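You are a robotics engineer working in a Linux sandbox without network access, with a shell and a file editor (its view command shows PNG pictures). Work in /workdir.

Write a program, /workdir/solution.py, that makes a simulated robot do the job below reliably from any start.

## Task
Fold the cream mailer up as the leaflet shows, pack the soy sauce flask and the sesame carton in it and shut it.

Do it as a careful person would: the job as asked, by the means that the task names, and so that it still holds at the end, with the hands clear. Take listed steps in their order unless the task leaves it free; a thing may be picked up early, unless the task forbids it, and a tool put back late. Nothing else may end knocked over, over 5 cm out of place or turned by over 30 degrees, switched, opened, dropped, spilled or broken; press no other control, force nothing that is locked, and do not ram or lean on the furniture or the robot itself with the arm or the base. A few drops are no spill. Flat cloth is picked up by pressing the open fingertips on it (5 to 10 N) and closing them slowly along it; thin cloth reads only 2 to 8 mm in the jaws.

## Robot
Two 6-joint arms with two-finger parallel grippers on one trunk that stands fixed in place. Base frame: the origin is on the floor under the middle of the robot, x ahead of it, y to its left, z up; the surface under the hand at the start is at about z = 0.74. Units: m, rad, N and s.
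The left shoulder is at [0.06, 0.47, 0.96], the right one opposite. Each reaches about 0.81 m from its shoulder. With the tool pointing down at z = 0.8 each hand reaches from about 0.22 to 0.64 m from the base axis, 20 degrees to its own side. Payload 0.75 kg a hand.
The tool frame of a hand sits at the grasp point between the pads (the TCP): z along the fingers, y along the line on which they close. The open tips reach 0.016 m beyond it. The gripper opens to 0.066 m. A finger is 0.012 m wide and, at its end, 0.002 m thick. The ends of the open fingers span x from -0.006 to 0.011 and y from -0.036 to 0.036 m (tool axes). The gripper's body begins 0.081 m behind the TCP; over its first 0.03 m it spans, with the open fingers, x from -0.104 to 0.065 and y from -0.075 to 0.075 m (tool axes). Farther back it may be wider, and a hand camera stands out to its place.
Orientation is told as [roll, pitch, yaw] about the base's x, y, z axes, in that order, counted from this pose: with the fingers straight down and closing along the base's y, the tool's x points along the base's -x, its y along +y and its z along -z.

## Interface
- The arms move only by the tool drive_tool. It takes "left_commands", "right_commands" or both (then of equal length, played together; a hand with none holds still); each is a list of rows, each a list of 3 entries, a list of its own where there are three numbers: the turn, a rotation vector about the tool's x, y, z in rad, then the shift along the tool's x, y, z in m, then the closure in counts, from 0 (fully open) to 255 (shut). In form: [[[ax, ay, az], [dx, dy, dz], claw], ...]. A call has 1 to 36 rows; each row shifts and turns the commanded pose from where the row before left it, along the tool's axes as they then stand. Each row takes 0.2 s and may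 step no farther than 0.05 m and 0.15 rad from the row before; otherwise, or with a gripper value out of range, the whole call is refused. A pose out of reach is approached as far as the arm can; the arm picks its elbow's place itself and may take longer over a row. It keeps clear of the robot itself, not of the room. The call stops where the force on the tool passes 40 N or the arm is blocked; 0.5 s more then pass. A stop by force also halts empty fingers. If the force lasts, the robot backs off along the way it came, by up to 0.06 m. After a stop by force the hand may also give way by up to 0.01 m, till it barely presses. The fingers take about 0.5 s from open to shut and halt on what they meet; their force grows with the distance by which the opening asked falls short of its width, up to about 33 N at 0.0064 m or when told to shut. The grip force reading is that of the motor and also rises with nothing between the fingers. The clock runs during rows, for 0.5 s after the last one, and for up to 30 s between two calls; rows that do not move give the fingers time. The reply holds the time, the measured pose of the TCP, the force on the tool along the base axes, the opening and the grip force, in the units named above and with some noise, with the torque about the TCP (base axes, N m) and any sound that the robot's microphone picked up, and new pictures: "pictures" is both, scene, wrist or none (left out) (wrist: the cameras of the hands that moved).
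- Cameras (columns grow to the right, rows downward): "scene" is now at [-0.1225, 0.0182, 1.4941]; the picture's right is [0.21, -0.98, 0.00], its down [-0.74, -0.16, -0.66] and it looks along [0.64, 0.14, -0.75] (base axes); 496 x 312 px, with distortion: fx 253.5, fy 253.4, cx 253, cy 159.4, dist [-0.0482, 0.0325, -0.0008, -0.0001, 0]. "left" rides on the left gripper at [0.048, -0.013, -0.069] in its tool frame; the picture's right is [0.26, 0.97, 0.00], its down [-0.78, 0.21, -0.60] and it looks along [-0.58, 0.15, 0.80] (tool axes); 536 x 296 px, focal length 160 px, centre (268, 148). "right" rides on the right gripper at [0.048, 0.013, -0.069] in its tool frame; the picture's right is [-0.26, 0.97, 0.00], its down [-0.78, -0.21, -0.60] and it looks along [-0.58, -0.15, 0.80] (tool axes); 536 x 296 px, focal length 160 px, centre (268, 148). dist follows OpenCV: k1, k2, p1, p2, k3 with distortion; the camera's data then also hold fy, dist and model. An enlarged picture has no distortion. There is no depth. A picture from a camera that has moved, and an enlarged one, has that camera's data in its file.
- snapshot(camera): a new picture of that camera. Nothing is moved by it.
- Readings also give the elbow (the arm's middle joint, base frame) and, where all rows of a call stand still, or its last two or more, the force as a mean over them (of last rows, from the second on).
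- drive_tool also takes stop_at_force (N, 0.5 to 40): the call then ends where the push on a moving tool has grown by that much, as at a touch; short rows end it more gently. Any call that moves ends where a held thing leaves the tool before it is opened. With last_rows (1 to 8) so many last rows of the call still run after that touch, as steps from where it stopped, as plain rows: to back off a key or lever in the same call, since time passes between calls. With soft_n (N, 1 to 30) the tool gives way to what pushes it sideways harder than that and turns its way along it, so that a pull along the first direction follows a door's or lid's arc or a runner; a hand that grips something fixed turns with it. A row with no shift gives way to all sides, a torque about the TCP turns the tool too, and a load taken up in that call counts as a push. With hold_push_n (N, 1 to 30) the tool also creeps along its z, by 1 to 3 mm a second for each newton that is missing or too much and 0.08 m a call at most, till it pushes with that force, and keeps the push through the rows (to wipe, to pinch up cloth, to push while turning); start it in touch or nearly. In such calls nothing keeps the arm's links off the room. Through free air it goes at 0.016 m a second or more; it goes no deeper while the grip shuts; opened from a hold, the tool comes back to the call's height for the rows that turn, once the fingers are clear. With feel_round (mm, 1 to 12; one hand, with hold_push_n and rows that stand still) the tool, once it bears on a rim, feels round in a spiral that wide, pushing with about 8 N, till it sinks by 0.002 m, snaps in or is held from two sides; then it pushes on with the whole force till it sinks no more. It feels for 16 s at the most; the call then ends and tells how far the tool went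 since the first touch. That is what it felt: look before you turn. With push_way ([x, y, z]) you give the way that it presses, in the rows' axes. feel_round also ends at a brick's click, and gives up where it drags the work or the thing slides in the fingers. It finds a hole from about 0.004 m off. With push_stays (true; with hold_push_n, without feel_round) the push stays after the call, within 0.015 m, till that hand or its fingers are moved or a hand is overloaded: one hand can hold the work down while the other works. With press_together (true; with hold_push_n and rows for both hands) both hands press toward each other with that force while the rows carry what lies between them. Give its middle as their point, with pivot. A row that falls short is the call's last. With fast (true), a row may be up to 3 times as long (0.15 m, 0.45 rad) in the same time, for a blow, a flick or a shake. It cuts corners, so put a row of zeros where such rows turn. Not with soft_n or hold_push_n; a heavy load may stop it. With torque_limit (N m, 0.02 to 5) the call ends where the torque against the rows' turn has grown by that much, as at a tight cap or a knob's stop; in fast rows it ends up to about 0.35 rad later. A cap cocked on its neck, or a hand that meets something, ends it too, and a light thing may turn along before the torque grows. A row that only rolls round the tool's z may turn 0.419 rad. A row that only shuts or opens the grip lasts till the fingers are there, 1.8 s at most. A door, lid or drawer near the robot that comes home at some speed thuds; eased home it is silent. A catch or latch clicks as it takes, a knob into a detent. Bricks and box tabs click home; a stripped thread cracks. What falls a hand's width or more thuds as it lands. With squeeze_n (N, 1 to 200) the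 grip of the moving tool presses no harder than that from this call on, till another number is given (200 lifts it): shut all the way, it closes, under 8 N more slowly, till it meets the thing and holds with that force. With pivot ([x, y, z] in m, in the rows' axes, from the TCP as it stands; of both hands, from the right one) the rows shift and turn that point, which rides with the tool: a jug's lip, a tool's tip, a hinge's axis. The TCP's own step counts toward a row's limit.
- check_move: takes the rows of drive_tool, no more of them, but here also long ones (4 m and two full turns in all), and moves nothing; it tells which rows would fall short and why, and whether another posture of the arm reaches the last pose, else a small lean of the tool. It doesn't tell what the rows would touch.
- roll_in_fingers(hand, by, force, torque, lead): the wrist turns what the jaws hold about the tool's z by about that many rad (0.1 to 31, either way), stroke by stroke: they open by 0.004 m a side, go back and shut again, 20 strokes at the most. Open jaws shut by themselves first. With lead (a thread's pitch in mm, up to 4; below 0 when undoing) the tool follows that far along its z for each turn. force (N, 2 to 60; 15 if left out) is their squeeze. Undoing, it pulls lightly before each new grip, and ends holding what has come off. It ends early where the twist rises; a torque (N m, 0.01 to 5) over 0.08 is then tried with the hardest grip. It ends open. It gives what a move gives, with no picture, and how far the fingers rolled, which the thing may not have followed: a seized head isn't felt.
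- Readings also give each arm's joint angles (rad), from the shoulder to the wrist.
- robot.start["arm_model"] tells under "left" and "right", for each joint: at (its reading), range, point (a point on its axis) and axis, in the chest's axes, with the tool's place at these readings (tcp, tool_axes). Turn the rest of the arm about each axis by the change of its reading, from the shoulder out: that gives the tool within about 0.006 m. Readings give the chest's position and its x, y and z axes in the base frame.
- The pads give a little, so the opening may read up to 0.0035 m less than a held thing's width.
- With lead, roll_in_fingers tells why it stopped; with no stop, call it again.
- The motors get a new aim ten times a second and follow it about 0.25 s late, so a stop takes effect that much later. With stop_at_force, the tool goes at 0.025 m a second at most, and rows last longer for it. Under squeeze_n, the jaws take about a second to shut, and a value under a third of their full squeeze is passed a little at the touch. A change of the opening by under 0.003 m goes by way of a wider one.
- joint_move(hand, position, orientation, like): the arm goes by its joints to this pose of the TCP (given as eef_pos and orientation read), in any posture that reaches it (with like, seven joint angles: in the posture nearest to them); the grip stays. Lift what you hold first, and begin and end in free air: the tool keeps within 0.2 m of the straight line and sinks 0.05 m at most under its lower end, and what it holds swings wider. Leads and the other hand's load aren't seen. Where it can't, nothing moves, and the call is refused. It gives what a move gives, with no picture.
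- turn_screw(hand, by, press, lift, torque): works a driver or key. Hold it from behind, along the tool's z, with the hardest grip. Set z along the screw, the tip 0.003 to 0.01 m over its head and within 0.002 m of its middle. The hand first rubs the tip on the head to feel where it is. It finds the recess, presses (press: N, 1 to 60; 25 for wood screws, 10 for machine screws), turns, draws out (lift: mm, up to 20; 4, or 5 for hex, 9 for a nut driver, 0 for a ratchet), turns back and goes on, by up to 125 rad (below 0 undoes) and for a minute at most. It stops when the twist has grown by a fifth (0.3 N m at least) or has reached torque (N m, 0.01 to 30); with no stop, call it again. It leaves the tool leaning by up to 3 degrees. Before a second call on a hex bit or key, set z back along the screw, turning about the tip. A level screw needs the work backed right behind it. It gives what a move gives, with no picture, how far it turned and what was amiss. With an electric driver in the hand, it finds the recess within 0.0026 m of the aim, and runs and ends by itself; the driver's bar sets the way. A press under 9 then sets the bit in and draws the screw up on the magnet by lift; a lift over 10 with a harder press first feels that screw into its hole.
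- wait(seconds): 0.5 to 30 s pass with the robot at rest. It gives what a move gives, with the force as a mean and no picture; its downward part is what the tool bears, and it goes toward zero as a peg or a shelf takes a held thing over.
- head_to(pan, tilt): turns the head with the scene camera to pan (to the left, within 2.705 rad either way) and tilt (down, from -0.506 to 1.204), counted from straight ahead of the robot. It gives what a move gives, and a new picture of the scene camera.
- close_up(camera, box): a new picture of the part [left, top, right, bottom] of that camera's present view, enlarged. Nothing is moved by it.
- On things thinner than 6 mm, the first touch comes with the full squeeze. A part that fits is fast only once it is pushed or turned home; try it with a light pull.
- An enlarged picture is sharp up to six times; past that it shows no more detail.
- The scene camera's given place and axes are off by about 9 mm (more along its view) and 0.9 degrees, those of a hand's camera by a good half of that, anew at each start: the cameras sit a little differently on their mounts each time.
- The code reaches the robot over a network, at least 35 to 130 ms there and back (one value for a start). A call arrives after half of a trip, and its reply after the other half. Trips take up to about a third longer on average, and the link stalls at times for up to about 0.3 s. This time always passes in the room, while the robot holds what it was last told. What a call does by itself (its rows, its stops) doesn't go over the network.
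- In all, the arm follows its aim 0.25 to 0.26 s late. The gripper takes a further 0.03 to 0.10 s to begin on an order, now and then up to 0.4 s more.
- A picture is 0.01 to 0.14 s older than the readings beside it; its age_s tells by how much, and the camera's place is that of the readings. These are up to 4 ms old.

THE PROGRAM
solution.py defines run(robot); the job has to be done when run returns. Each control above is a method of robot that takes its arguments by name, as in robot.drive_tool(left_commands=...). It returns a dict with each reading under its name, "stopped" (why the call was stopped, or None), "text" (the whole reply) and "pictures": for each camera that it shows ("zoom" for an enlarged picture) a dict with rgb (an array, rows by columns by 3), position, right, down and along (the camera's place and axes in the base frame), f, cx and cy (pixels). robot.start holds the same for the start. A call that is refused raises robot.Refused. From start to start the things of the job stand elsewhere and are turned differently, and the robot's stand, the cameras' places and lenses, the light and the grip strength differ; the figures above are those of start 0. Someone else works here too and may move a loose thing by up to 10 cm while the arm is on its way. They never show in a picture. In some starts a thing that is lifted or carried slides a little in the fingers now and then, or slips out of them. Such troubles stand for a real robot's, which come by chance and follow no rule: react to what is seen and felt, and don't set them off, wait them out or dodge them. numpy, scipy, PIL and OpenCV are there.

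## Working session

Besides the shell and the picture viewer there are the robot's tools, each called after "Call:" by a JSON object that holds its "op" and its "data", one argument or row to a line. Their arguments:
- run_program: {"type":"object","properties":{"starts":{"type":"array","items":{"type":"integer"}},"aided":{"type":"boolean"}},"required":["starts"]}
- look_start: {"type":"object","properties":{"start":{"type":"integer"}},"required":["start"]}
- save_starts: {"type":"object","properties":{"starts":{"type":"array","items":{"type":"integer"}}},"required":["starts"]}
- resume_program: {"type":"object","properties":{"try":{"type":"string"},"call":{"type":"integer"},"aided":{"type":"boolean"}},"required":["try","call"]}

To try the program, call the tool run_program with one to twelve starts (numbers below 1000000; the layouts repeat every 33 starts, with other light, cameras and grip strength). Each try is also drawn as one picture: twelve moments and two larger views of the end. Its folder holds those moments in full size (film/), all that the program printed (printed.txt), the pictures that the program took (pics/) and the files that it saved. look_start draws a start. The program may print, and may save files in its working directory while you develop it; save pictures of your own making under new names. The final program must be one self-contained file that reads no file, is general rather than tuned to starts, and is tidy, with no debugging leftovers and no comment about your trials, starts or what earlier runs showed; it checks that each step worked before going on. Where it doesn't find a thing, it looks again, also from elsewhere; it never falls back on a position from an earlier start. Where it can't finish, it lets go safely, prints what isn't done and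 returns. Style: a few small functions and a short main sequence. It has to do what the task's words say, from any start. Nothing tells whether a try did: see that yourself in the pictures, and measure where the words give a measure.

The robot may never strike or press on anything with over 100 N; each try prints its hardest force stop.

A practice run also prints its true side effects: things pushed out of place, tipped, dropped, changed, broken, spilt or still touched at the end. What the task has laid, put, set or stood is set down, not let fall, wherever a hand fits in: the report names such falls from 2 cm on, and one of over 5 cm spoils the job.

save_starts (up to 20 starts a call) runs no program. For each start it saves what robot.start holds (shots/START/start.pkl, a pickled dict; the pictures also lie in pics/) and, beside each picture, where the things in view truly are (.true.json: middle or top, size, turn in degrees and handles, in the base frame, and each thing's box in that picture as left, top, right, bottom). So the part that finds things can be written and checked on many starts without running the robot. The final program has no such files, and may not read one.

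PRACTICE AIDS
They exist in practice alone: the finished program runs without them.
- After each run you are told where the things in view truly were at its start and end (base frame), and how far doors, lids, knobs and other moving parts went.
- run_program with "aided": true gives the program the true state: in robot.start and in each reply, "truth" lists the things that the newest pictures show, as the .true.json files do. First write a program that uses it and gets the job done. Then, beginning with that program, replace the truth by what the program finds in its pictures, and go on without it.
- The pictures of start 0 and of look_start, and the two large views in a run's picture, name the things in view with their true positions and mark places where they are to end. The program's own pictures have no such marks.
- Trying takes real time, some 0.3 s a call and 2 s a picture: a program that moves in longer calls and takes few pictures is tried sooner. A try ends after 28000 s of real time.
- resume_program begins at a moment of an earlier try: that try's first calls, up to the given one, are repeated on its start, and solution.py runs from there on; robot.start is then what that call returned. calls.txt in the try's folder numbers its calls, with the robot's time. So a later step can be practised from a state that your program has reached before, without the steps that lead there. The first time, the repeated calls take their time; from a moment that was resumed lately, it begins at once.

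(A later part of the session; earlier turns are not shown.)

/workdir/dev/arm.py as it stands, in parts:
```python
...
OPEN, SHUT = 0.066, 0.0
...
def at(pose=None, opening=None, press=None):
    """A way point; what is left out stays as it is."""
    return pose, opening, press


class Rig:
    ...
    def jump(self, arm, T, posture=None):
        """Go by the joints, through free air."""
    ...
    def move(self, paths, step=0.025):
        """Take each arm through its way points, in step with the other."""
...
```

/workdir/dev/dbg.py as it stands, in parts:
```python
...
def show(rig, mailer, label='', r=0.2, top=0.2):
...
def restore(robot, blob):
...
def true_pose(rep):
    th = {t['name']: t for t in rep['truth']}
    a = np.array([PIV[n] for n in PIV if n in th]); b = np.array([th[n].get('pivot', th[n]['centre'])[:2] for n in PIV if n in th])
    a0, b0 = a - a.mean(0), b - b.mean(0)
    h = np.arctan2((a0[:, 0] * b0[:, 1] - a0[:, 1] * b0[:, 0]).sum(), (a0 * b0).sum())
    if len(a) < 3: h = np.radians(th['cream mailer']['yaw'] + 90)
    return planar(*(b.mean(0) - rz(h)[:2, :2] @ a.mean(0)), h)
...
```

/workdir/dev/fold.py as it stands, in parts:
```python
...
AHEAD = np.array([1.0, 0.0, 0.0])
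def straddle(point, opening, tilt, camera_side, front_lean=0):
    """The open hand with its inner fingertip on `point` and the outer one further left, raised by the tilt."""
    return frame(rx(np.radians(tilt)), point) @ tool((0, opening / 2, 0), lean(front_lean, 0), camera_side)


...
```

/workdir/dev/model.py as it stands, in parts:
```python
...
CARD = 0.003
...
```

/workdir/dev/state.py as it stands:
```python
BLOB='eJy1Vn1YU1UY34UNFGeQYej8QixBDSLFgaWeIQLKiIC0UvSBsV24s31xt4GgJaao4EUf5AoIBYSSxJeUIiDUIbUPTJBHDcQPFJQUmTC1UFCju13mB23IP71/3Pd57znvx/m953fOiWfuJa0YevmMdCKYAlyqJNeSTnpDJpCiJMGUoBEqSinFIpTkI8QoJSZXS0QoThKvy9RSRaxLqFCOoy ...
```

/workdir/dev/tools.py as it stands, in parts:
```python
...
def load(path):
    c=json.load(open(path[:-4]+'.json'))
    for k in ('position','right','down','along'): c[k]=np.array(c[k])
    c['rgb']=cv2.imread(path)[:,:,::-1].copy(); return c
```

```bash
cd /workdir && cat dev/arm.py dev/calib.py
```

```text
# ---------------------------------------------------------------- arms

TIP = 0.016
WRIST_TO_TIP = 0.1997 + TIP
UPPER, UPPER_BEND, FOREARM = np.hypot(0.3, 0.05955), np.arctan2(0.05955, 0.3), 0.3
FLANGE = np.array([[0, 0, 1], [0, 1, 0], [-1, 0, 0.0]])
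LOW = np.array([-3.0, -1.78, 0.06, -3.0, -1.80, -3.0])
HIGH = np.array([3.0, 1.19, 3.07, 3.0, 2.16, 3.0])
FRICTION = np.radians([0.1, 0.8, 0.5, 0.25, 0.2, 0.3])
SAG = np.radians([0.0, 0.15, 0.11, 0.7, 0.7, 0.0])
OPEN, SHUT = 0.066, 0.0


def forward(shoulder, q):
    """Fingertip pose, elbow and wrist for the joint angles q."""
    R1 = rz(q[0]) @ ry(q[1])
    R2 = R1 @ ry(q[2] - np.pi / 2)
    elbow = shoulder + R1 @ (0.05955, 0, 0.3)
    wrist = elbow + R2[:, 0] * FOREARM
    R = R2 @ rx(q[3]) @ ry(q[4]) @ rx(q[5]) @ FLANGE
    return frame(R, wrist + R[:, 2] * WRIST_TO_TIP), elbow, wrist


def inverse(shoulder, T):
    """The postures that give the fingertip pose T, joint limits aside."""
    d = T[:3, 3] - T[:3, 2] * WRIST_TO_TIP - shoulder
    span = np.linalg.norm(d)
    if span > UPPER + FOREARM - 0.004:
        return []
    q0 = np.arctan2(d[1], d[0])
    lift = np.arctan2(d[2], np.hypot(d[0], d[1])) + np.arccos((UPPER ** 2 + span ** 2 - FOREARM ** 2) / (2 * UPPER * span))
    bend = np.pi - np.arccos((UPPER ** 2 + FOREARM ** 2 - span ** 2) / (2 * UPPER * FOREARM))
    q1 = np.pi / 2 - lift - UPPER_BEND
    q2 = bend - lift + np.pi / 2 - q1
    M = (rz(q0) @ ry(q1 + q2 - np.pi / 2)).T @ T[:3, :3] @ FLANGE.T
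    pitch = np.arccos(np.clip(M[0, 0], -1, 1))
    return [np.array([q0, q1, q2, np.arctan2(s * M[1, 0], -s * M[2, 0]), s * pitch, np.arctan2(s * M[0, 1], s * M[0, 2])])
            for s in (1, -1)]


def gravity(q, press=0.0):
    """The torque on each joint from the arm's weight, and from pressing down with the fingertips."""
    T, elbow, wrist = forward(np.zeros(3), q)
    across, along = rz(q[0])[:, 1], unit(wrist - elbow)
    load = -press / 9.81
    hand = 0.81 * (T[:3, :3] @ (-0.018, 0, 0.095)) + load * (T[:3, 3] - wrist)
    fore = 0.73 * 0.185 * along + (0.81 + load) * (wrist - elbow) + hand
    upper = (0.79 * 0.65 + 1.54 + load) * elbow + fore
    pitch_axis = turn(along * q[3]) @ across
    return -9.81 * np.array([0] + [axis @ np.cross(m, UP) for axis, m in
                                   ((across, upper), (across, fore), (along, hand), (pitch_axis, hand))] + [0])


class Arm:
    """One arm with its calibration, its last readings and its standing command."""

    def __init__(self, name, reading):
        self.name, self.side = name, SIDES[name]
        self.shoulder = np.array([0.06, 0.47 * self.side, 0.96])
        self.signs = np.array([-self.side, 1, 1, -self.side, 1, -self.side])
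        self.errors = np.zeros(15)      # joint zeros, shoulder shift, camera shift, camera turn
        self.opening, self.press = OPEN, 0.0
        self.read(reading)
        T = forward(self.shoulder, self.q)[0]
        self.mount = np.linalg.inv(T) @ Camera(reading['pictures'][name]).pose
        self.command = self.q.copy()
        self.lead = np.zeros(6)
        self.aim = self.pose

    def read(self, reading):
        self.q = np.delete(reading[self.name + '_joint angles'], 2) * self.signs
        tcp = frame(Rotation.from_euler('xyz', reading[self.name + '_orientation']).as_matrix() @ DOWN, reading[self.name + '_eef_pos'])
        exact = inverse(self.shoulder, shifted(tcp, tcp[:3, 2] * TIP))
        if exact and abs(self.q[4]) > 0.15:
            self.q = min(exact, key=lambda q: np.abs(q - self.q).max())
        self.width = reading[self.name + '_grip_width']
        self.force = np.array(reading[self.name + '_ft_force'])

    def pose_at(self, q, errors=None):
        errors = self.errors if errors is None else errors
        return forward(self.shoulder + errors[6:9], q + errors[:6])[0]

    def camera_at(self, q, errors=None):
        errors = self.errors if errors is None else errors
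        return self.pose_at(q, errors) @ self.mount @ frame(turn(errors[12:]), errors[9:12])

    @property
    def pose(self):
        return self.pose_at(self.q)

    def postures(self, T):
        """The readings, within the joints' limits, at which the fingertips are truly at T."""
        found = [q - self.errors[:6] for q in inverse(self.shoulder + self.errors[6:9], T)]
        return [q for q in found if np.all(q > LOW) and np.all(q < HIGH)]

    def posture(self, T, near=None):
        found = [q for q in self.postures(T) if q[4] > 0]
        if not found:
            raise Failed(f'the {self.name} arm cannot reach {T[:3, 3].round(3)}')
        return found[0]

    def tcp(self, q):
        T = forward(self.shoulder, q)[0]
        return shifted(T, -TIP * T[:3, 2])

    def line(self, pose=None, opening=None, press=None):
        """The way from the present aim to a new one, as a function of 0..1. Wide turns follow the joints."""
        A, v, a = self.aim, self.opening, self.press
        B, w, b = (old if new is None else new for old, new in zip((A, v, a), (pose, opening, press)))
        first = self.posture(A, self.command)
        last = self.posture(B, first)

        def point(t):
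            T = between(A, B, t)
            if gap(A, B)[1] > 0.6:
                T[:3, :3] = self.pose_at(first + t * (last - first))[:3, :3]
            return T, v + t * (w - v), a + t * (b - a)
        return point

    def row(self, T, opening, press):
        """The row that takes the fingertips on to T, leading each joint by its friction and its load."""
        last = self.posture(self.aim, self.command)
        q = self.posture(T, last)
        if np.abs(q - last).max() > 1.5:
            raise Failed(f'the {self.name} wrist would have to flip')
        self.lead = np.clip(self.lead + 4 * (q - last), -FRICTION, FRICTION)
        command = q + self.lead - SAG * gravity(q, press)
        step = np.linalg.inv(self.tcp(self.command)) @ self.tcp(command)
        self.command, self.aim, self.opening, self.press = command, T, opening, press
        return [rotvec(step[:3, :3]).tolist(), step[:3, 3].tolist(), round(255 * (1 - opening / OPEN))]


def at(pose=None, opening=None, press=None):
    """A way point; what is left out stays as it is."""
    return pose, opening, press


class Rig:
    """Both arms and the cameras."""

    def __init__(self, robot):
        self.robot = robot
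        self.left, self.right = Arm('left', robot.start), Arm('right', robot.start)
        self.arms = (self.left, self.right)
        self.reply = robot.start

    def note(self, reply):
        self.reply = reply
        for arm in self.arms:
            arm.read(reply)
        return reply

    def jump(self, arm, T, posture=None):
        """Go by the joints, through free air."""
        q = arm.posture(T, arm.q) if posture is None else posture
        arm.lead = FRICTION * np.sign(q - arm.q)
        arm.command, arm.aim = q + arm.lead - SAG * gravity(q), T
        tcp = arm.tcp(arm.command)
        self.note(self.robot.joint_move(hand=arm.name, position=tcp[:3, 3].tolist(),
                                        orientation=Rotation.from_matrix(tcp[:3, :3] @ DOWN).as_euler('xyz').tolist(),
                                        like=np.insert(arm.command * arm.signs, 2, 0).tolist()))

    def play(self, rows):
        count = max(len(r) for r in rows.values())
        for i in range(0, count, 36):
            self.note(self.robot.drive_tool(**{arm.name + '_commands': r[i:i + 36] for arm, r in rows.items()}))
            if self.reply['stopped']:
                raise Failed('a move was stopped: ' + str(self.reply['stopped']))

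    def move(self, paths, step=0.025):
        """Take each arm through its way points, in step with the other."""
        rows = {arm: [] for arm in paths}
        for leg in range(max(len(path) for path in paths.values())):
            lines, count = {}, 1
            for arm, path in paths.items():
                point = path[leg] if leg < len(path) else at()
                lines[arm] = arm.line(*point) if isinstance(point, tuple) else arm.line(point)
                samples = [lines[arm](t) for t in np.linspace(0, 1, 7)]
                for (A, _, a), (B, _, b) in zip(samples, samples[1:]):
                    count = max(count, int(np.ceil(6 * np.max(np.r_[gap(A, B), abs(b - a)] / (step, 0.125, 8.1)))))
            for arm, line in lines.items():
                rows[arm] += [arm.row(*line(t)) for t in np.arange(1, count + 1) / count]
        self.play(rows)

# ---------------------------------------------------------------- finding the blank, calibrating

def top_view(camera, corner, size, pixel, height):
    """The picture laid out on a level plane: rows run along x, columns along y, from `corner`."""
    x, y = np.meshgrid(*(c + np.arange(0, s, pixel) for c, s in zip(corner, size)), indexing='ij')
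    pixels = camera.project(np.dstack([x, y, np.full_like(x, height)]))
    return camera.sample(pixels), camera.sees(pixels, 0)


def search_blank(camera, pixel=0.004, radius=0.34):
    """The flat blank's best rough pose in a wide picture."""
    corner = np.array([-0.2, -0.8])
    view, seen = top_view(camera, corner, (1.3, 1.7), pixel, TABLE + CARD)
    bright = np.log(np.maximum(view[..., 2], 0.45 * np.percentile(view[seen][:, 2], 97)))
    best = -np.inf, None
    for heading in np.radians(np.arange(-90, 91, 2)):
        points, _, outward = flat_rim(planar(radius, radius, heading))
        kernel = np.zeros((int(2 * radius / pixel),) * 2, np.float32)
        for sign in (1, -1):
            np.add.at(kernel, tuple(np.round((points - sign * 0.006 * outward)[:, :2] / pixel).astype(int).T), sign)
        score = cv2.matchTemplate(np.float32(bright), kernel, cv2.TM_CCORR)
        if score.max() > best[0]:
            best = score.max(), planar(*(corner + radius + pixel * np.array(np.unravel_index(score.argmax(), score.shape))), heading)
    return best[1]


def heading_of(T):
    return np.arctan2(T[1, 0], T[0, 0])


def zoom(rig, name, wide, points, margin=4):
    """An enlarged picture of the points, by the camera that took `wide`."""
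    pixels = wide.project(points)
    low, high = pixels.min(0) - margin, pixels.max(0) + margin
    size = np.minimum(wide.size * max(((high - low) / wide.size).max(), 1 / 6), wide.size)
    low = np.clip((low + high - size) / 2, 0, wide.size - size)
    return Camera(rig.robot.close_up(camera=name, box=np.r_[low, low + size].astype(int).tolist())['pictures']['zoom'], wide.pose)


def find_blank(rig):
    """Aim the head at the blank and find its pose. It then serves to correct the scene camera's tilt and height."""
    wide = Camera(rig.robot.snapshot(camera='scene')['pictures']['scene'])
    mailer = search_blank(wide)
    d = mailer[:3, 3] - (0, 0.1, 0) - wide.pose[:3, 3]
    wide = Camera(rig.robot.head_to(pan=float(np.arctan2(d[1], d[0])), tilt=float(np.arctan2(-d[2], np.hypot(d[0], d[1]))))['pictures']['scene'])
    mailer = search_blank(wide)
    x, _ = fit_rim([wide], lambda x: [(wide.pose, *flat_rim(planar(*x)))], np.r_[mailer[:2, 3], heading_of(mailer)],
                   np.array([0.01, 0.01, 0.03]), (5, 3, 2))
    mailer = planar(*x)
    rim = flat_rim(mailer)
    close = zoom(rig, 'scene', wide, rim[0])
    x, (count,) = fit_rim([close], lambda x: [(nudged(wide.pose, x), *rim)], np.zeros(6), np.array([0.01] * 3 + [0.02] * 3), (8, 5, 3, 2))
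    print('blank', mailer[:2, 3], np.degrees(heading_of(mailer)), count, x)
    if count < 0.5 * len(RIM):
        raise Failed('the flat mailer was not found')
    wide.pose = nudged(wide.pose, x)
    rig.scene = wide
    return mailer


def viewpoints(arm, mailer):
    """Varied poses from which the hand's camera sees the blank."""
    centre = mailer[:3, 3]
    toward = unit((centre - arm.shoulder) * (1, 1, 0))
    across = np.cross(UP, toward)
    for lean, sway, roll, height in ((0.1, 0, 0, 0.10), (0.2, 0.5, -1.2, 0.07), (0.0, -0.5, 1.2, 0.07), (0.5, 0.45, 1.5, 0.07),
                                     (0.5, -0.45, -1.5, 0.07), (-0.2, 0, 0.7, 0.13), (0.35, 0, -0.5, 0.06)):
        along = unit(np.tan(lean) * toward + np.tan(sway) * across - UP)
        T = tool(centre + height * UP + 0.04 * toward, along, rz(roll) @ -toward)
        while not arm.postures(shifted(T, 0.03 * toward)):
            T = shifted(T, -0.01 * toward)
        yield T


def calibrate(rig, arm, mailer):
    """Find the arm's joint zeros and its camera's seat from pictures of the flat blank."""
    views = []
    for T in viewpoints(arm, mailer):
        rig.jump(arm, T, max(arm.postures(T), key=lambda q: q[4]))
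        camera = Camera(rig.robot.snapshot(camera=arm.name)['pictures'][arm.name])
        count, pose = locate_camera(camera, mailer)
        print(arm.name, np.degrees(arm.q).round(), count)
        if count > 60:
            views.append((arm.q, camera, pose))
    if len(views) < 4:
        raise Failed(f'the {arm.name} hand does not see the mailer')
    spread = np.r_[np.radians([1.5, 1, 1, 4, 2, 4]), [0.01] * 3, [0.004] * 3, [0.01] * 3]

    def costs(errors):
        misses = [np.linalg.inv(pose) @ arm.camera_at(q, errors) for q, _, pose in views]
        return np.concatenate([np.r_[m[:3, 3] / 0.0006, rotvec(m[:3, :3]) / 0.003] for m in misses] + [errors / spread])

    fit = least_squares(costs, np.zeros(15), x_scale=spread, loss='soft_l1')
    arm.errors = fit.x
    arm.aim = arm.pose
    print(np.degrees(fit.x[:6]), fit.x[6:12] * 1000, np.degrees(fit.x[12:]), np.sqrt(np.mean(fit.fun[:-15] ** 2)))


def park(rig, arm):
    T = tool((0.30, 0.45 * arm.side, 1.0), -UP, (-1, 0, 0))
    rig.jump(arm, T, max(arm.postures(T), key=lambda q: q[4]))
```

```bash
cd /workdir && cat dev/fold.py dev/dbg.py dev/e9.py dev/dry.py dev/geo.py v.py build.sh
```

```text
# ---------------------------------------------------------------- folding

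AHEAD = np.array([1.0, 0.0, 0.0])


def straddle(point, opening, tilt, camera_side, front_lean=0):
    """The open hand with its inner fingertip on `point` and the outer one further left, raised by the tilt."""
    return frame(rx(np.radians(tilt)), point) @ tool((0, opening / 2, 0), lean(front_lean, 0), camera_side)


def raise_edge(rig, M, x, edge, span, top, camera_side, front_lean=0):
    """Press beside a crease with one finger, squeeze the panel's left edge with the other and tilt it up."""
    def hand(opening, tilt, z=CARD):
        slid = max(span - 0.004 - opening, 0)
        return at(M @ straddle((x, edge - span + 0.6 * slid, z), opening, tilt, camera_side, front_lean), opening)
    rig.move({rig.left: [hand(OPEN, -3, 0.04), hand(OPEN, -3, 0.012), hand(OPEN, -3), at(press=14),
                         hand(span - 0.004, -3), at(), hand(span - 0.008, top / 2), hand(span - 0.012, top)] + [at()] * 8})
    show(rig, M, 'top'); print(rig.left.width)
    rig.move({rig.left: [hand(OPEN, top), at(press=0), hand(OPEN, top, 0.02), hand(OPEN, top / 2, 0.07)]})


def ear_pinch(end, wall, slant=40):
    """The left hand's pose on the left ear of the front or back wall, with the wall raised by this angle."""
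    name, sign, slant = f'left {end} ear', 1 if end == 'back' else -1, np.radians(slant)
    ear = np.interp(wall, (0, 30, 90, 140), (47, 38, 3, -15))
    grip = tool((sign * 0.096, 0.128, CARD / 2), (-sign * np.sin(slant), -np.cos(slant), 0), sign * AHEAD if slant else -AHEAD)
    return folded({end: wall, name: ear})[name] @ grip


def backed(T, distance):
    return shifted(T, -distance * T[:3, 2])


def take_ear(rig, M, P):
    """Come in level, one finger under the raised ear, and pinch it."""
    outside = shifted(P, 0.045 * M[:3, 1])
    rig.move({rig.left: [at(shifted(outside, 0.05 * UP), 0.05), shifted(outside, 0.01 * UP), outside, P]})
    show(rig, M, 'around'); print(rig.left.width)
    rig.move({rig.left: [at(opening=SHUT), at(), at()]})
    show(rig, M, 'pinched'); print(rig.left.width)
    assert rig.left.width > 0.0015


def leave_ear(rig, M):
    outside = shifted(rig.left.aim, 0.045 * M[:3, 1])
    rig.move({rig.left: [at(opening=0.045), outside, shifted(outside, 0.04 * UP)]})


import pickle, time
np.set_printoptions(precision=4, suppress=True, linewidth=200)
LOG = []
def short(n):
    return n[13:].replace('left ', 'L').replace('right ', 'R').replace(' wall', '').replace('wall ', '').replace('front ear', 'fe').replace('back ear', 'be').replace('lid wing', 'wing')
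def truth_of(rep):
    s = ''
    for t in rep.get('truth', []):
        if 'now' in t and abs(t['now']) > 0.9: s += ' %s=%.0f' % (short(t['name']), t['now'])
        if t['name'] == 'cream mailer': s += ' @%s %s %s' % (t['centre'], t['yaw'] + 90, t['tilt'])
    return s
def show(rig, mailer, label='', r=0.2, top=0.2):
    pts = apply(mailer, [(x, y, z) for x in (-0.1, 0.1) for y in (-r, r) for z in (0, top)])
    wide = rig.scene
    pixels = wide.project(pts)
    low, high = pixels.min(0), pixels.max(0)
    size = np.minimum(wide.size * max(((high - low) / wide.size).max(), 1 / 6), wide.size)
    low = np.clip((low + high - size) / 2, 0, wide.size - size)
    rep = rig.robot.close_up(camera='scene', box=np.r_[low, low + size].astype(int).tolist())
    inv = np.linalg.inv(mailer)
    print(len(LOG), label, '|', truth_of(rep), '| L', (1000 * (inv @ rig.left.pose)[:3, 3]).round().astype(int), 'R', (1000 * (inv @ rig.right.pose)[:3, 3]).round().astype(int), *sounds(rig))
    LOG.append(dict(label=label, cam=Camera(rep['pictures']['zoom'], wide.pose).__dict__, M=mailer, truth=rep.get('truth'),
                    hands=[(a.pose, a.width, a.side) for a in rig.arms]))
    pickle.dump(LOG, open('log.pkl', 'wb'))
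    return rep
def sounds(rig):
    return [l for l in rig.reply['text'].split('\n') if l.strip() and not l.startswith(('t:', 'left_', 'right_', 'chest', 'head', 'left joints', 'right joints'))]
def setup(robot):
    rig = Rig(robot)
    for arm in rig.arms: park(rig, arm)
    mailer = find_blank(rig)
    for arm in rig.arms:
        calibrate(rig, arm, mailer); park(rig, arm)
    return rig, mailer
def dump(rig, mailer, name='state.pkl', **more):
    print('STATE', name, 't', rig.reply['t'])
    pickle.dump(dict(arms=[a.__dict__ for a in rig.arms], scene=rig.scene.__dict__, mailer=mailer, **more), open(name, 'wb'))
def restore(robot, blob):
    import base64, zlib
    d = pickle.loads(zlib.decompress(base64.b64decode(blob)))
    rig = Rig.__new__(Rig); rig.robot = robot; rig.reply = robot.start
    rig.left, rig.right = Arm.__new__(Arm), Arm.__new__(Arm); rig.arms = (rig.left, rig.right)
    for a, s in zip(rig.arms, d['arms']): a.__dict__.update(s)
    for a in rig.arms:
        if not hasattr(a, 'opening'): a.opening, a.press = OPEN, 0.0
    rig.scene = Camera.__new__(Camera); rig.scene.__dict__.update(d['scene'])
    return rig, d['mailer'], d

DATA = []
_note = Rig.note
def note(self, reply):
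    _note(self, reply)
    for a in self.arms: DATA.append((a.name, a.command.copy(), a.q.copy(), a.force, reply[a.name + '_torque'], a.press, a.lead.copy()))
    pickle.dump(DATA, open('data.pkl', 'wb'))
    return reply
Rig.note = note
PIV = {'cream mailer': (0, 0), 'cream mailer front wall': (-0.059, 0), 'cream mailer back wall': (0.059, 0), 'cream mailer left outer wall': (0, 0.0982), 'cream mailer right outer wall': (0, -0.0982)}
def true_pose(rep):
    th = {t['name']: t for t in rep['truth']}
    a = np.array([PIV[n] for n in PIV if n in th]); b = np.array([th[n].get('pivot', th[n]['centre'])[:2] for n in PIV if n in th])
    a0, b0 = a - a.mean(0), b - b.mean(0)
    h = np.arctan2((a0[:, 0] * b0[:, 1] - a0[:, 1] * b0[:, 0]).sum(), (a0 * b0).sum())
    if len(a) < 3: h = np.radians(th['cream mailer']['yaw'] + 90)
    return planar(*(b.mean(0) - rz(h)[:2, :2] @ a.mean(0)), h)
def look(rig, M, label=''):
    N = rig.W @ true_pose(show(rig, M, label))
    print('   moved', (1000 * (np.linalg.inv(M) @ N)[:2, 3]).round(1), np.degrees(heading_of(N) - heading_of(M)).round(1))
    return N
def swing(rig, M, end, goal):
    L = rig.left
    take_ear(rig, M, M @ ear_pinch(end, 0))
    rig.move({L: [M @ ear_pinch(end, a) for a in range(10, 61, 10)] + [between(M, goal, t) @ ear_pinch(end, 60 + 30 * t) for t in np.linspace(0.1, 1, 10)]}); M = goal; show(rig, M, '90')
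    rig.move({L: [M @ ear_pinch(end, a) for a in range(95, 141, 5)]}); show(rig, M, '140')
    rig.robot.wait(seconds=6)
    rig.move({L: [M @ ear_pinch(end, a) for a in range(135, 89, -5)]}); show(rig, M, '90')
    leave_ear(rig, M)
    return look(rig, M, 'released')
def run(robot):
    rig, M, d = restore(robot, BLOB)
    rig.W = M @ np.linalg.inv(true_pose(show(rig, M, 'start')))
    L, R = rig.left, rig.right
    rig.jump(L, M @ straddle((0.09, 0.09, 0.10), OPEN, 0, -AHEAD))
    raise_edge(rig, M, 0.09, 0.1494, 0.060, 48, -AHEAD)
    M = look(rig, M, 'raised')
    take_ear(rig, M, M @ ear_pinch('back', 0, 0))
    goal = planar(0.335, 0.14, np.radians(15))
    rig.move({L: [between(M, goal, t) @ ear_pinch('back', 0, 0) for t in np.linspace(0.2, 1, 5)]})
    leave_ear(rig, goal)
    M = look(rig, goal, 'carried')
    M = swing(rig, M, 'back', planar(0.44, 0.18, np.radians(-15)))
    dump(rig, M, 'back.pkl', W=rig.W)
    rig.move({L: [M @ straddle((-0.06, 0.18, 0.10), OPEN, 0, -AHEAD), M @ straddle((-0.09, 0.09, 0.09), OPEN, 0, -AHEAD)]})
    raise_edge(rig, M, -0.09, 0.1494, 0.060, 48, -AHEAD)
    M = look(rig, M, 'raised')
    M = swing(rig, M, 'front', planar(0.39, 0.2, 0))
    dump(rig, M, W=rig.W)
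"offline dry run of solution.py: kinematics only.  python3 dev/dry.py"
import sys,pickle,json,glob,itertools
import numpy as np
src=open('/workdir/solution.py').read()
exec(src)
TRACE=[]; CLOCK=[0.0]; TAG=['']
_row=Arm.row
def row(self,T,o,p):
    r=_row(self,T,o,p)
    if np.linalg.norm(r[0])>0.15 or np.linalg.norm(r[1])>0.05: print('!! long row',TAG[0],self.name,np.linalg.norm(r[0]),np.linalg.norm(r[1]))
    q=self.posture(T,self.command)
    if TRACE and TRACE[-1][0]==self.name and np.abs(q-TRACE[-1][3]).max()>0.45: print('!! fast joint',TAG[0],self.name,np.degrees(q).round())
    TRACE.append((self.name,T,o,q,TAG[0])); return r
Arm.row=row
def play(self,rows,**kw):
    n=max(len(r) for r in rows.values()); CLOCK[0]+=0.2*n+0.6*np.ceil(n/36)
    for a in rows: a.q=a.posture(a.aim,a.command); a.width=max(a.opening,0.003)
Rig.play=play
def jump(self,arm,T,posture=None):
    arm.q=arm.posture(T,arm.q) if posture is None else posture; arm.command=arm.q; arm.aim=T; CLOCK[0]+=2.5
Rig.jump=jump
class Fake:
    start={'t':0,'text':''}
    def wait(self,seconds): CLOCK[0]+=seconds
def show(rig,M,label='',**k):
    TAG[0]=label; print('  %.0fs'%CLOCK[0],label,*[np.degrees(a.q).round().astype(int) for a in rig.arms]); return None
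def look(rig,M,label=''): show(rig,M,label); return M
def true_pose(rep): return np.eye(4)
def dump(*a,**k): pass
run(Fake())
print('time',CLOCK[0])
corners=np.array(list(itertools.product((-0.028,0.028),(-0.075,0.075),(-0.097,-0.125)))+list(itertools.product((-0.104,),(-0.024,0.024),(-0.1,-0.15)))+list(itertools.product((0.065,),(-0.03,0.03),(-0.083,-0.115)))+list(itertools.product((-0.035,0.035),(-0.035,0.035),(-0.24,))))
seen=set()
for n,T,o,q,tag in TRACE:
    P=apply(T,corners)
    if P[:,2].min()<TABLE+0.006 and (tag,n,'t') not in seen: seen.add((tag,n,'t')); print('!! table',tag,n,P[:,2].min()-TABLE)
    if ((P[:,0]<0.19)&(P[:,2]<0.845)).any() and (tag,n,'p') not in seen: seen.add((tag,n,'p')); print('!! platform',tag,n)
exec(open('/workdir/dev/lib.py').read())
from scipy.spatial import ConvexHull
import itertools
def box(x,y,z): return np.array(list(itertools.product(x,y,z)),float)
def pieces(width, side=1):
    P={}
    for n,s in (('f+',1),('f-',-1)):
        w=width/2
        P[n]=np.array([(x,s*(w+d),0) for x in(-0.006,0.006) for d in(0,0.002)]+[(x,s*(w+d),-0.09) for x in(-0.026,0.026) for d in(0,0.036)])
    P['rail']=box((-0.028,0.028),(-0.075,0.075),(-0.097,-0.125))
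    P['motor']=box((-0.03,0.03),(-0.035,0.035),(-0.125,-0.24))
    P['d405']=box((-0.104,-0.028),(-0.024,0.024),(-0.10,-0.15))
    P['cam']=box((0.028,0.065),(-0.013*side-0.016,-0.013*side+0.016),(-0.083,-0.115))
    return P
_c={}
def hulls(width,side):
    k=(round(width,3),side)
    if k not in _c: _c[k]={n:(p,np.unique(ConvexHull(p).equations.round(6),axis=0)) for n,p in pieces(*k).items()}
    return _c[k]
GRID={}
for n,(_,_,_,o) in PANELS.items():
    o=np.array(o); lo,hi=o.min(0),o.max(0)
    g=[(x,y) for x in np.arange(lo[0],hi[0],0.005) for y in np.arange(lo[1],hi[1],0.005) if within(o,(x,y))]
    for a,b in zip(o,np.roll(o,-1,0)):
        g+=[a+t*(b-a) for t in np.linspace(0,1,2+int(np.linalg.norm(b-a)/0.003))]
    GRID[n]=np.c_[np.array(g),np.full(len(g),CARD/2)]
def clear(T,width,angles,side=1,limit=0.008):
    "T in mailer frame -> {(piece,panel): mm} under limit"
    F=folded(angles); inv=np.linalg.inv(T); out={}
    for pn,(p,eq) in hulls(width,side).items():
        z=apply(T,p)[:,2].min()
        if z<limit: out[pn+'/table']=round(z*1000)
        for n,g in GRID.items():
            q=apply(inv@F[n],g); d=(q@eq[:,:3].T+eq[:,3]).max(1).min()-CARD/2
            if d<limit: out[pn+'/'+n]=round(d*1000)
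    return out
def render(angles,hands,eye=(-0.5,0.45,0.5),at=(0,0.03,0.06),f=700,size=(420,340),label=''):
    z=unit(np.array(at)-eye); x=unit(np.cross(z,UP)); y=np.cross(z,x); R=np.c_[x,y,z]
    W,H=size; img=np.full((H,W,3),(110,140,170),np.uint8); zb=np.full((H,W),9.0)
    uu,vv=np.meshgrid((np.arange(W)-W/2)/f,(np.arange(H)-H/2)/f)
    def poly(P,col,edge=True):
        d=(P-eye)@R; uv=np.round(d[:,:2]/d[:,2:]*f+(W/2,H/2)).astype(np.int32)
        n=sum(np.cross(d[i]-d[0],d[i+1]-d[0]) for i in range(1,len(d)-1)); n=unit(n)
        m=np.zeros((H,W),np.uint8); cv2.fillPoly(m,[uv],1)
        if edge: cv2.polylines(m,[uv],True,2)
        dep=(n@d[0])/(n[0]*uu+n[1]*vv+n[2]+1e-9); dep=np.clip(dep,d[:,2].min(),d[:,2].max())
        ok=(m>0)&(dep<zb); zb[ok]=dep[ok]
        img[ok]=np.array(col)*(0.55+0.45*abs(n@unit((0.3,0.6,0.7)))); img[ok&(m==2)]=40
    F=folded(angles)
    for n,p in PANELS.items(): poly(apply(F[n],[(*q,CARD/2) for q in p[3]]),(215,240,250))
    for T,w,side in hands:
        for pn,p in pieces(w,side).items():
            h=ConvexHull(p)
            for s in h.simplices: poly(apply(T,p[s]),(200,120,90) if side>0 else (90,120,220),False)
    cv2.putText(img,label,(3,14),0,0.45,(0,0,0),1)
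    return img
def sheet(ims,cols=3,out='/tmp/a.png'):
    ims=list(ims)+[ims[0]*0]*(-len(ims)%cols)
    cv2.imwrite(out,np.vstack([np.hstack(ims[i:i+cols]) for i in range(0,len(ims),cols)]))
def overlay(img,cam,T,w,side,col=(0,255,0)):
    for pn,p in pieces(w,side).items():
        uv=cam.project(apply(T,p)); cv2.polylines(img,[cv2.convexHull(np.int32(np.round(uv)))],True,col,1)
"view log pictures of the last (or given) run: v.py [run] [o] idx..."
import sys,os
exec(open('/workdir/dev/geo.py').read())
a=sys.argv[1:]
run=a.pop(0) if a and a[0].startswith('runs') else max(glob.glob('/workdir/runs/*'),key=os.path.getmtime)
ov=bool(a and a[0]=='o' and a.pop(0))
LOG=pickle.load(open(run+'/log.pkl','rb'))
ims=[]
for i in (map(int,a) if a else range(len(LOG))):
    e=LOG[i]; cam=Camera.__new__(Camera); cam.__dict__.update(e['cam']); img=cam.rgb[...,::-1].copy()
    if ov:
        for h in e['hands']: overlay(img,cam,*h)
    cv2.putText(img,f"{i} {e['label']}",(3,14),0,0.5,(0,0,255),1); ims.append(img)
sheet(ims,3 if len(ims)>4 else 2)
#!/bin/bash
cd /workdir/dev; cat head.py model.py vision.py arm.py calib.py "$@" > ../solution.py
```

```bash
cd /workdir && cat runs/019_start1/printed.txt | head -40; python3 v.py runs/019_start1 0 1 2; ls runs; ls start0/pics shots/1/pics
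```

```text
0 start |  @[0.362, 0.128, 0.741] -1.0 0 | L [-71 326 260] R [ -76 -572  262]
1 top |  @[0.366, 0.129, 0.742] -1.0 0 Lbe=1 | L [ 93 110  22] R [ -78 -573  261]
0.0467
2 raised |  @[0.366, 0.129, 0.742] -1.0 0 Lbe=1 | L [ 90 122  83] R [ -78 -573  261]
   moved [4.1 1. ] 0.0
3 around |  @[0.366, 0.129, 0.742] -1.0 0 Lbe=1 | L [ 96 116  26] R [ -83 -574  260]
0.0501
4 pinched |  @[0.366, 0.129, 0.742] -1.0 0 Lbe=1 | L [ 97 116  26] R [ -83 -574  260]
0.0
Traceback (most recent call last):
  File "solution.py", line 669, in run
    take_ear(rig, M, M @ ear_pinch('back', 0, 0))
    ~~~~~~~~^^^^^^^^^^^^^^^^^^^^^^^^^^^^^^^^^^^^^
  File "solution.py", line 576, in take_ear
    assert rig.left.width > 0.0015
           ^^^^^^^^^^^^^^^^^^^^^^^
AssertionError
002_start0
003_start0
004_start1
005_start1
005_start8
006_start1
007_start1
008_start1
009_start1
010_start1
011_start1
012_start1
013_start1
014_start1
015_start1
016_start1
017_start1
018_start1
019_start1
shots/1/pics:
000_left.json
000_left.png
000_left.true.json
000_right.json
000_right.png
000_right.true.json
000_scene.json
000_scene.png
000_scene.true.json

start0/pics:
000_left.json
000_left.png
000_right.json
000_right.png
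000_scene.json
000_scene.png
```

View /tmp/a.png

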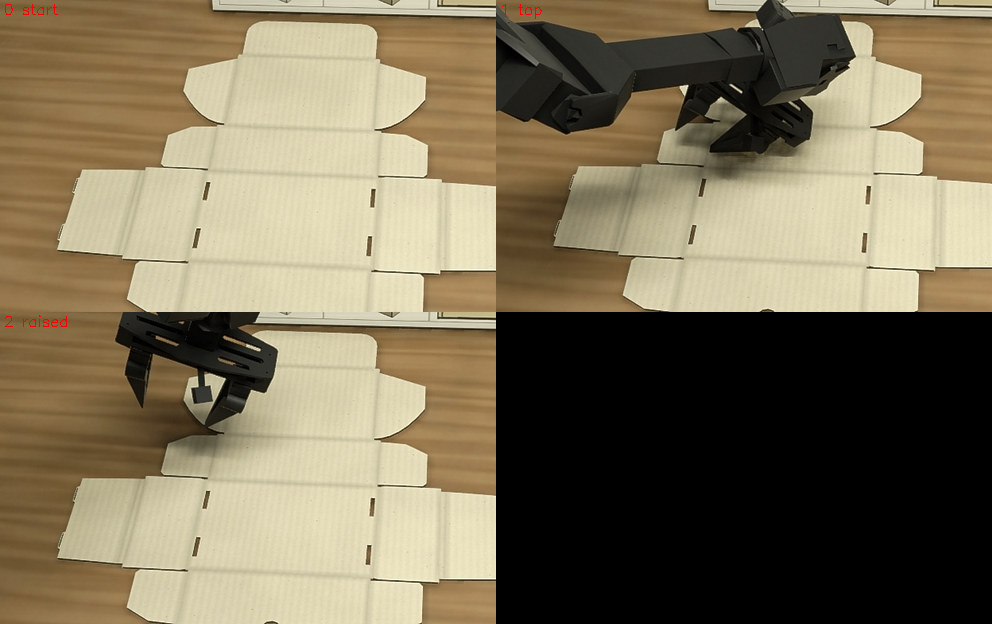

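View /workdir/start0/pics/000_scene.png

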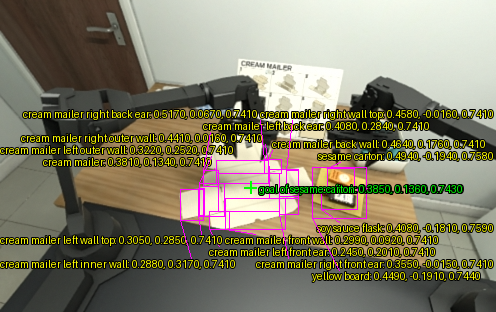

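```bash
cd /workdir && ls pics runs/002_start0/pics runs/003_start0/pics | head -60; python3 -c "
import json
d=json.load(open('shots/1/pics/000_scene.true.json'))
for t in (d if isinstance(d,list) else d.get('things',d)): print(t)
"; cat dev/e7.py
```

```text
pics:

runs/002_start0/pics:
000_left.json
000_left.png
000_right.json
000_right.png
000_scene.json
000_scene.png
003_scene.json
003_scene.png
004_zoom.json
004_zoom.png
005_zoom.json
005_zoom.png
006_zoom.json
006_zoom.png
007_zoom.json
007_zoom.png
008_zoom.json
008_zoom.png
009_zoom.json
009_zoom.png
010_zoom.json
010_zoom.png

runs/003_start0/pics:
000_left.json
000_left.png
000_right.json
000_right.png
000_scene.json
000_scene.png
004_zoom.json
004_zoom.png
005_zoom.json
005_zoom.png
006_left.json
006_left.png
007_zoom.json
007_zoom.png
008_left.json
008_left.png
010_zoom.json
010_zoom.png
011_zoom.json
011_zoom.png
012_left.json
012_left.png
014_zoom.json
014_zoom.png
015_left.json
015_left.png
017_zoom.json
017_zoom.png
018_zoom.json
018_zoom.png
019_left.json
019_left.png
021_zoom.json
{'name': 'cream mailer', 'centre': [0.362, 0.128, 0.741], 'size': [0.196, 0.118, 0.003], 'yaw': -91.0, 'tilt': 0, 'foot_top_z': [0.74, 0.743], 'box': [181, 185, 229, 215]}
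{'name': 'soy sauce flask', 'centre': [0.405, -0.341, 0.759], 'size': [0.05, 0.119, 0.022], 'yaw': 124.0, 'tilt': 0, 'foot_top_z': [0.748, 0.77], 'box': [293, 164, 318, 183]}
{'name': 'cream mailer inside', 'top': [0.366, 0.128, 0.743], 'size': [0.152, 0.091], 'yaw': -91.0}
{'name': 'sesame carton', 'centre': [0.357, -0.268, 0.758], 'size': [0.052, 0.085, 0.02], 'yaw': 117.0, 'tilt': 0, 'foot_top_z': [0.748, 0.768], 'box': [284, 175, 306, 195]}
{'name': 'cream mailer front wall', 'centre': [0.269, 0.129, 0.741], 'moves': 'turns', 'axis': [0.01, 1.0, 0.0], 'pivot': [0.303, 0.129, 0.741], 'now': 0.0, 'shut_open': [90.0, 0.0], 'box': [181, 208, 230, 231]}
{'name': 'cream mailer right outer wall', 'centre': [0.36, -0.004, 0.741], 'moves': 'turns', 'axis': [-1.0, 0.01, 0.0], 'pivot': [0.361, 0.03, 0.741], 'now': -0.0, 'shut_open': [90.0, 0.0], 'box': [227, 183, 246, 208]}
{'name': 'cream mailer back wall', 'centre': [0.454, 0.127, 0.741], 'moves': 'turns', 'axis': [-0.01, -1.0, 0.0], 'pivot': [0.421, 0.128, 0.741], 'now': -0.0, 'shut_open': [90.0, 0.0], 'box': [185, 174, 227, 191]}
{'name': 'cream mailer right front ear', 'centre': [0.269, 0.008, 0.741], 'handles': [[0.273, -0.013, 0.741]], 'moves': 'turns', 'axis': [-1.0, 0.01, 0.0], 'pivot': [0.268, 0.034, 0.741], 'now': -0.0, 'shut_open': [90.0, 0.0], 'box': [228, 207, 243, 223]}
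{'name': 'cream mailer right wall top', 'centre': [0.36, -0.041, 0.741], 'moves': 'turns', 'axis': [-1.0, 0.01, 0.0], 'pivot': [0.36, -0.037, 0.741], 'now': 0.0, 'shut_open': [90.0, 0.0], 'box': [242, 183, 246, 205]}
{'name': 'cream mailer right back ear', 'centre': [0.452, 0.006, 0.741], 'handles': [[0.448, -0.015, 0.741]], 'moves': 'turns', 'axis': [-1.0, 0.01, 0.0], 'pivot': [0.454, 0.032, 0.741], 'now': 0.0, 'shut_open': [90.0, 0.0], 'box': [226, 173, 238, 185]}
{'name': 'cream mailer left outer wall', 'centre': [0.363, 0.26, 0.741], 'moves': 'turns', 'axis': [1.0, -0.01, 0.0], 'pivot': [0.363, 0.226, 0.741], 'now': -0.0, 'shut_open': [90.0, 0.0], 'box': [165, 191, 184, 218]}
{'name': 'cream mailer left front ear', 'centre': [0.272, 0.25, 0.741], 'handles': [[0.276, 0.271, 0.741]], 'moves': 'turns', 'axis': [1.0, -0.01, 0.0], 'pivot': [0.269, 0.224, 0.741], 'now': -0.0, 'shut_open': [90.0, 0.0], 'box': [168, 215, 183, 231]}
{'name': 'yellow board', 'centre': [0.384, -0.304, 0.744], 'size': [0.17, 0.17, 0.008], 'yaw': 121.0, 'tilt': 0, 'foot_top_z': [0.74, 0.748], 'box': [274, 161, 325, 204]}
{'name': 'cream mailer left back ear', 'centre': [0.454, 0.249, 0.741], 'handles': [[0.45, 0.269, 0.741]], 'moves': 'turns', 'axis': [1.0, -0.01, 0.0], 'pivot': [0.456, 0.222, 0.741], 'now': 0.0, 'shut_open': [90.0, 0.0], 'box': [172, 180, 185, 192]}
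{'name': 'cream mailer right inner wall', 'centre': [0.36, -0.077, 0.741], 'handles': [[0.36, -0.102, 0.741]], 'moves': 'turns', 'axis': [-1.0, 0.01, 0.0], 'pivot': [0.36, -0.044, 0.741], 'now': 0.0, 'shut_open': [90.0, 0.0], 'box': [243, 182, 261, 205]}
{'name': 'cream mailer left wall top', 'centre': [0.363, 0.297, 0.741], 'moves': 'turns', 'axis': [1.0, -0.01, 0.0], 'pivot': [0.363, 0.293, 0.741], 'now': 0.0, 'shut_open': [90.0, 0.0], 'box': [164, 194, 169, 217]}
def jaws(T, width, lower=-1):
    "pose and grip with the given finger's pad staying where it is in the pinch T"
    return T @ frame(p=(0, -lower * (width - CARD) / 2, 0)), round(255 * (1 - width / 0.066))
def run(robot):
    rig, M, d = restore(robot, BLOB)
    L, R = rig.left, rig.right
    # one-handed lift: finger A (-y) presses at Y=0.090, finger B (+y) at the edge
    def straddle(w, tilt, z):
        T = M @ frame(rx(np.radians(tilt)), (0.09, 0.091, z)) @ tool((0, w / 2, 0), -UP, np.array([-1.0, 0, 0]))
        return T, round(255 * (1 - w / 0.066))
    T = straddle(0.066, -2, 0.10)[0]
    rig.jump(L, T, min(L.postures(T), key=lambda q: q[4]) if 0 else None)
    rig.move({L: [straddle(0.066, -2.5, 0.015), straddle(0.066, -2.5, -0.008)]}); show(rig, M, 'down'); print(L.force, L.width)
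    rig.move({L: [straddle(0.060, -2.5, -0.008), straddle(0.056, -2.5, -0.008), straddle(0.056, -2.5, -0.008)]}); show(rig, M, 'squeezed'); print(L.force, L.width)
    rig.move({L: [straddle(0.056, a, -0.008) for a in (5, 10, 15, 20)]}); show(rig, M, 'tilted'); print(L.force, L.width)
    rig.move({L: [straddle(0.056, a, -0.008) for a in (25, 30, 35, 40, 45)]}); show(rig, M, 'tilted'); print(L.force, L.width)
    rig.move({L: [straddle(0.066, 45, -0.008), straddle(0.066, 45, 0.01), straddle(0.066, 20, 0.06)]}); show(rig, M, 'off')
    phi = np.radians(30)
    G = tool((0.098, 0.122, CARD / 2), (-np.sin(phi), -np.cos(phi), 0), np.array([-1.0, 0, 0]))
    P = lambda th, e: M @ folded({'back': th, 'left back ear': e})['left back ear'] @ G
    A = jaws(P(0, 40), 0.066, 1)[0]
    rel = lambda *v: shifted(A, M[:3, :3] @ v)
    rig.move({L: [shifted(L.aim, (0, 0.05, 0.06))]})
    rig.jump(L, rel(0.015, 0.05, 0.09), min(L.postures(rel(0.015, 0.05, 0.09)), key=lambda q: q[4]))
    rig.move({L: [rel(0.015, 0.045, 0), rel(0.015, 0.045, -0.016), rel(0.005, 0.015, -0.016)]})
    show(rig, M, 'under')
    rig.move({L: [rel(0.003, 0.008, -0.008), A]})
    show(rig, M, 'under')
    rig.move({L: [jaws(P(0, 40), w, 1) for w in (0.055, 0.045, 0.035, 0.025, 0.015, 0.008)] + [(P(0, 40), SHUT), SHUT]})
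    show(rig, M, 'pinched'); print(L.width)
    sched = lambda th: np.interp(th, (0, 30, 90, 130, 165), (40, 35, 5, -12, -40))
    last = 0
    for top in (30, 90, 120, 145, 165):
        rig.move({L: [P(th, sched(th)) for th in range(last + 5, top + 1, 5)]}); last = top
        show(rig, M, 'to %d' % top)
    rig.move({L: [P(th, sched(th)) for th in range(160, 79, -5)]})
    show(rig, M, 'back to 80')
    rig.move({L: [OPEN, OPEN, L.aim @ frame(p=(0, 0, -0.06))]})
    show(rig, M, 'released')
    dump(rig, M)
```

```bash
cd /workdir && python3 -c "
import cv2,numpy as np
ims=[cv2.imread(f'runs/002_start0/pics/{i:03d}_zoom.png') for i in (4,5,6,7)]
cv2.imwrite('/tmp/a.png',np.vstack([np.hstack(ims[:2]),np.hstack(ims[2:])]))
"
```

```text
(no output)
```

View /tmp/a.png

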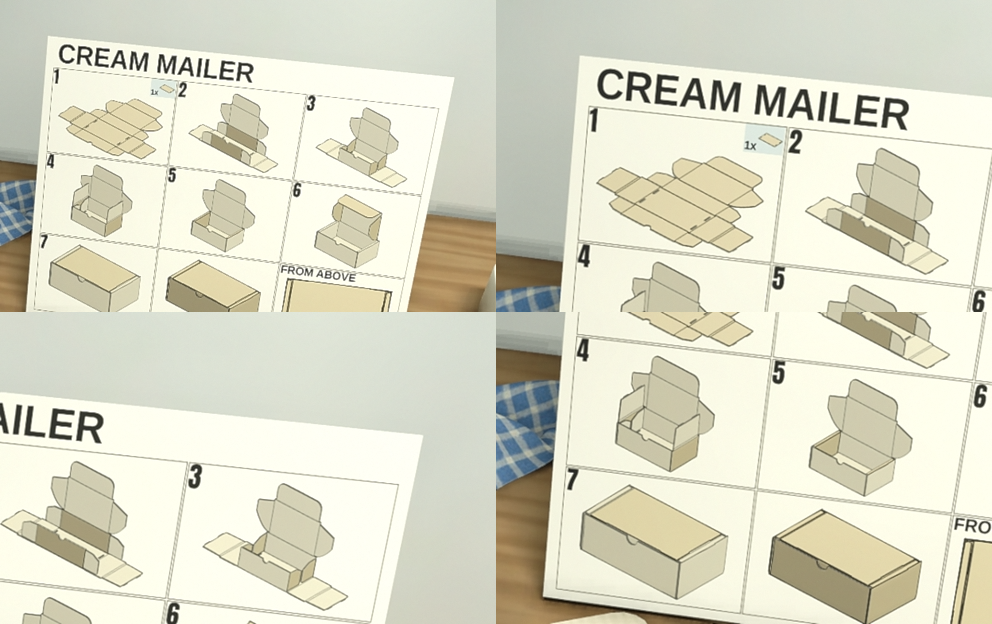

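```bash
cd /workdir && cat > dev/e10.py <<'EOF'
def run(robot):
    rig, M, d = restore(robot, BLOB)
    rig.W = M @ np.linalg.inv(true_pose(show(rig, M, 'start')))
    L, R = rig.left, rig.right
    rig.jump(L, M @ straddle((0.09, 0.09, 0.08), OPEN, 0, -AHEAD))
    def ang(rep): return [t['now'] for t in rep['truth'] if t['name'].endswith('left back ear')]
    for press, steps in ((20, [(-5, .050)]), (20, [(-3.5, .050)]), (20, [(-2, .050)]), (20, [(-0.5, .050)]), (20, [(1, .050)]),
                         (12, [(-3.5, .050)]), (12, [(-2, .050)]), (12, [(-.5, .050)]),
                         (20, [(-5, .058), (-3.5, .053), (-2, .048)]), (20, [(-3.5, .058), (-2, .053), (-.5, .048)]), (20, [(-2, .058), (-.5, .053), (1, .048)])):
        def hand(opening, tilt, z=CARD, edge=0.1494):
            return at(M @ straddle((0.09, edge - opening, z), opening, tilt, -AHEAD), opening)
        t0 = steps[0][0]
        zz = lambda t, o: max(CARD, -o * np.sin(np.radians(t)))
        rig.move({L: [hand(OPEN, t0, 0.015, 0.1534), hand(OPEN, t0, zz(t0, OPEN), 0.1534), at(press=press), at()]})
        z0 = (np.linalg.inv(M) @ L.pose)
        ws = []
        for t, o in steps:
            rig.move({L: [hand(o, t, zz(t, o)), at()]}); ws.append(L.width)
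        T = np.linalg.inv(M) @ L.pose
        rig.move({L: [hand(o, 4), hand(o, 9)]})
        rep = show(rig, M, 'top')
        print('   ##', press, steps, 'z', (1000 * z0[2, 3]).round(1), 'tilt', np.degrees(np.arcsin(z0[2, 1])).round(1), np.degrees(np.arcsin(T[2, 1])).round(1), ws, L.width, ang(rep), L.force)
        rig.move({L: [hand(o, 0), at(opening=OPEN), at(press=0), hand(OPEN, 0, 0.015, 0.1534)]})
        M = rig.W @ true_pose(show(rig, M, 'off'))
EOF
./build.sh fold.py dbg.py state.py e10.py
```

```text
(no output)
```

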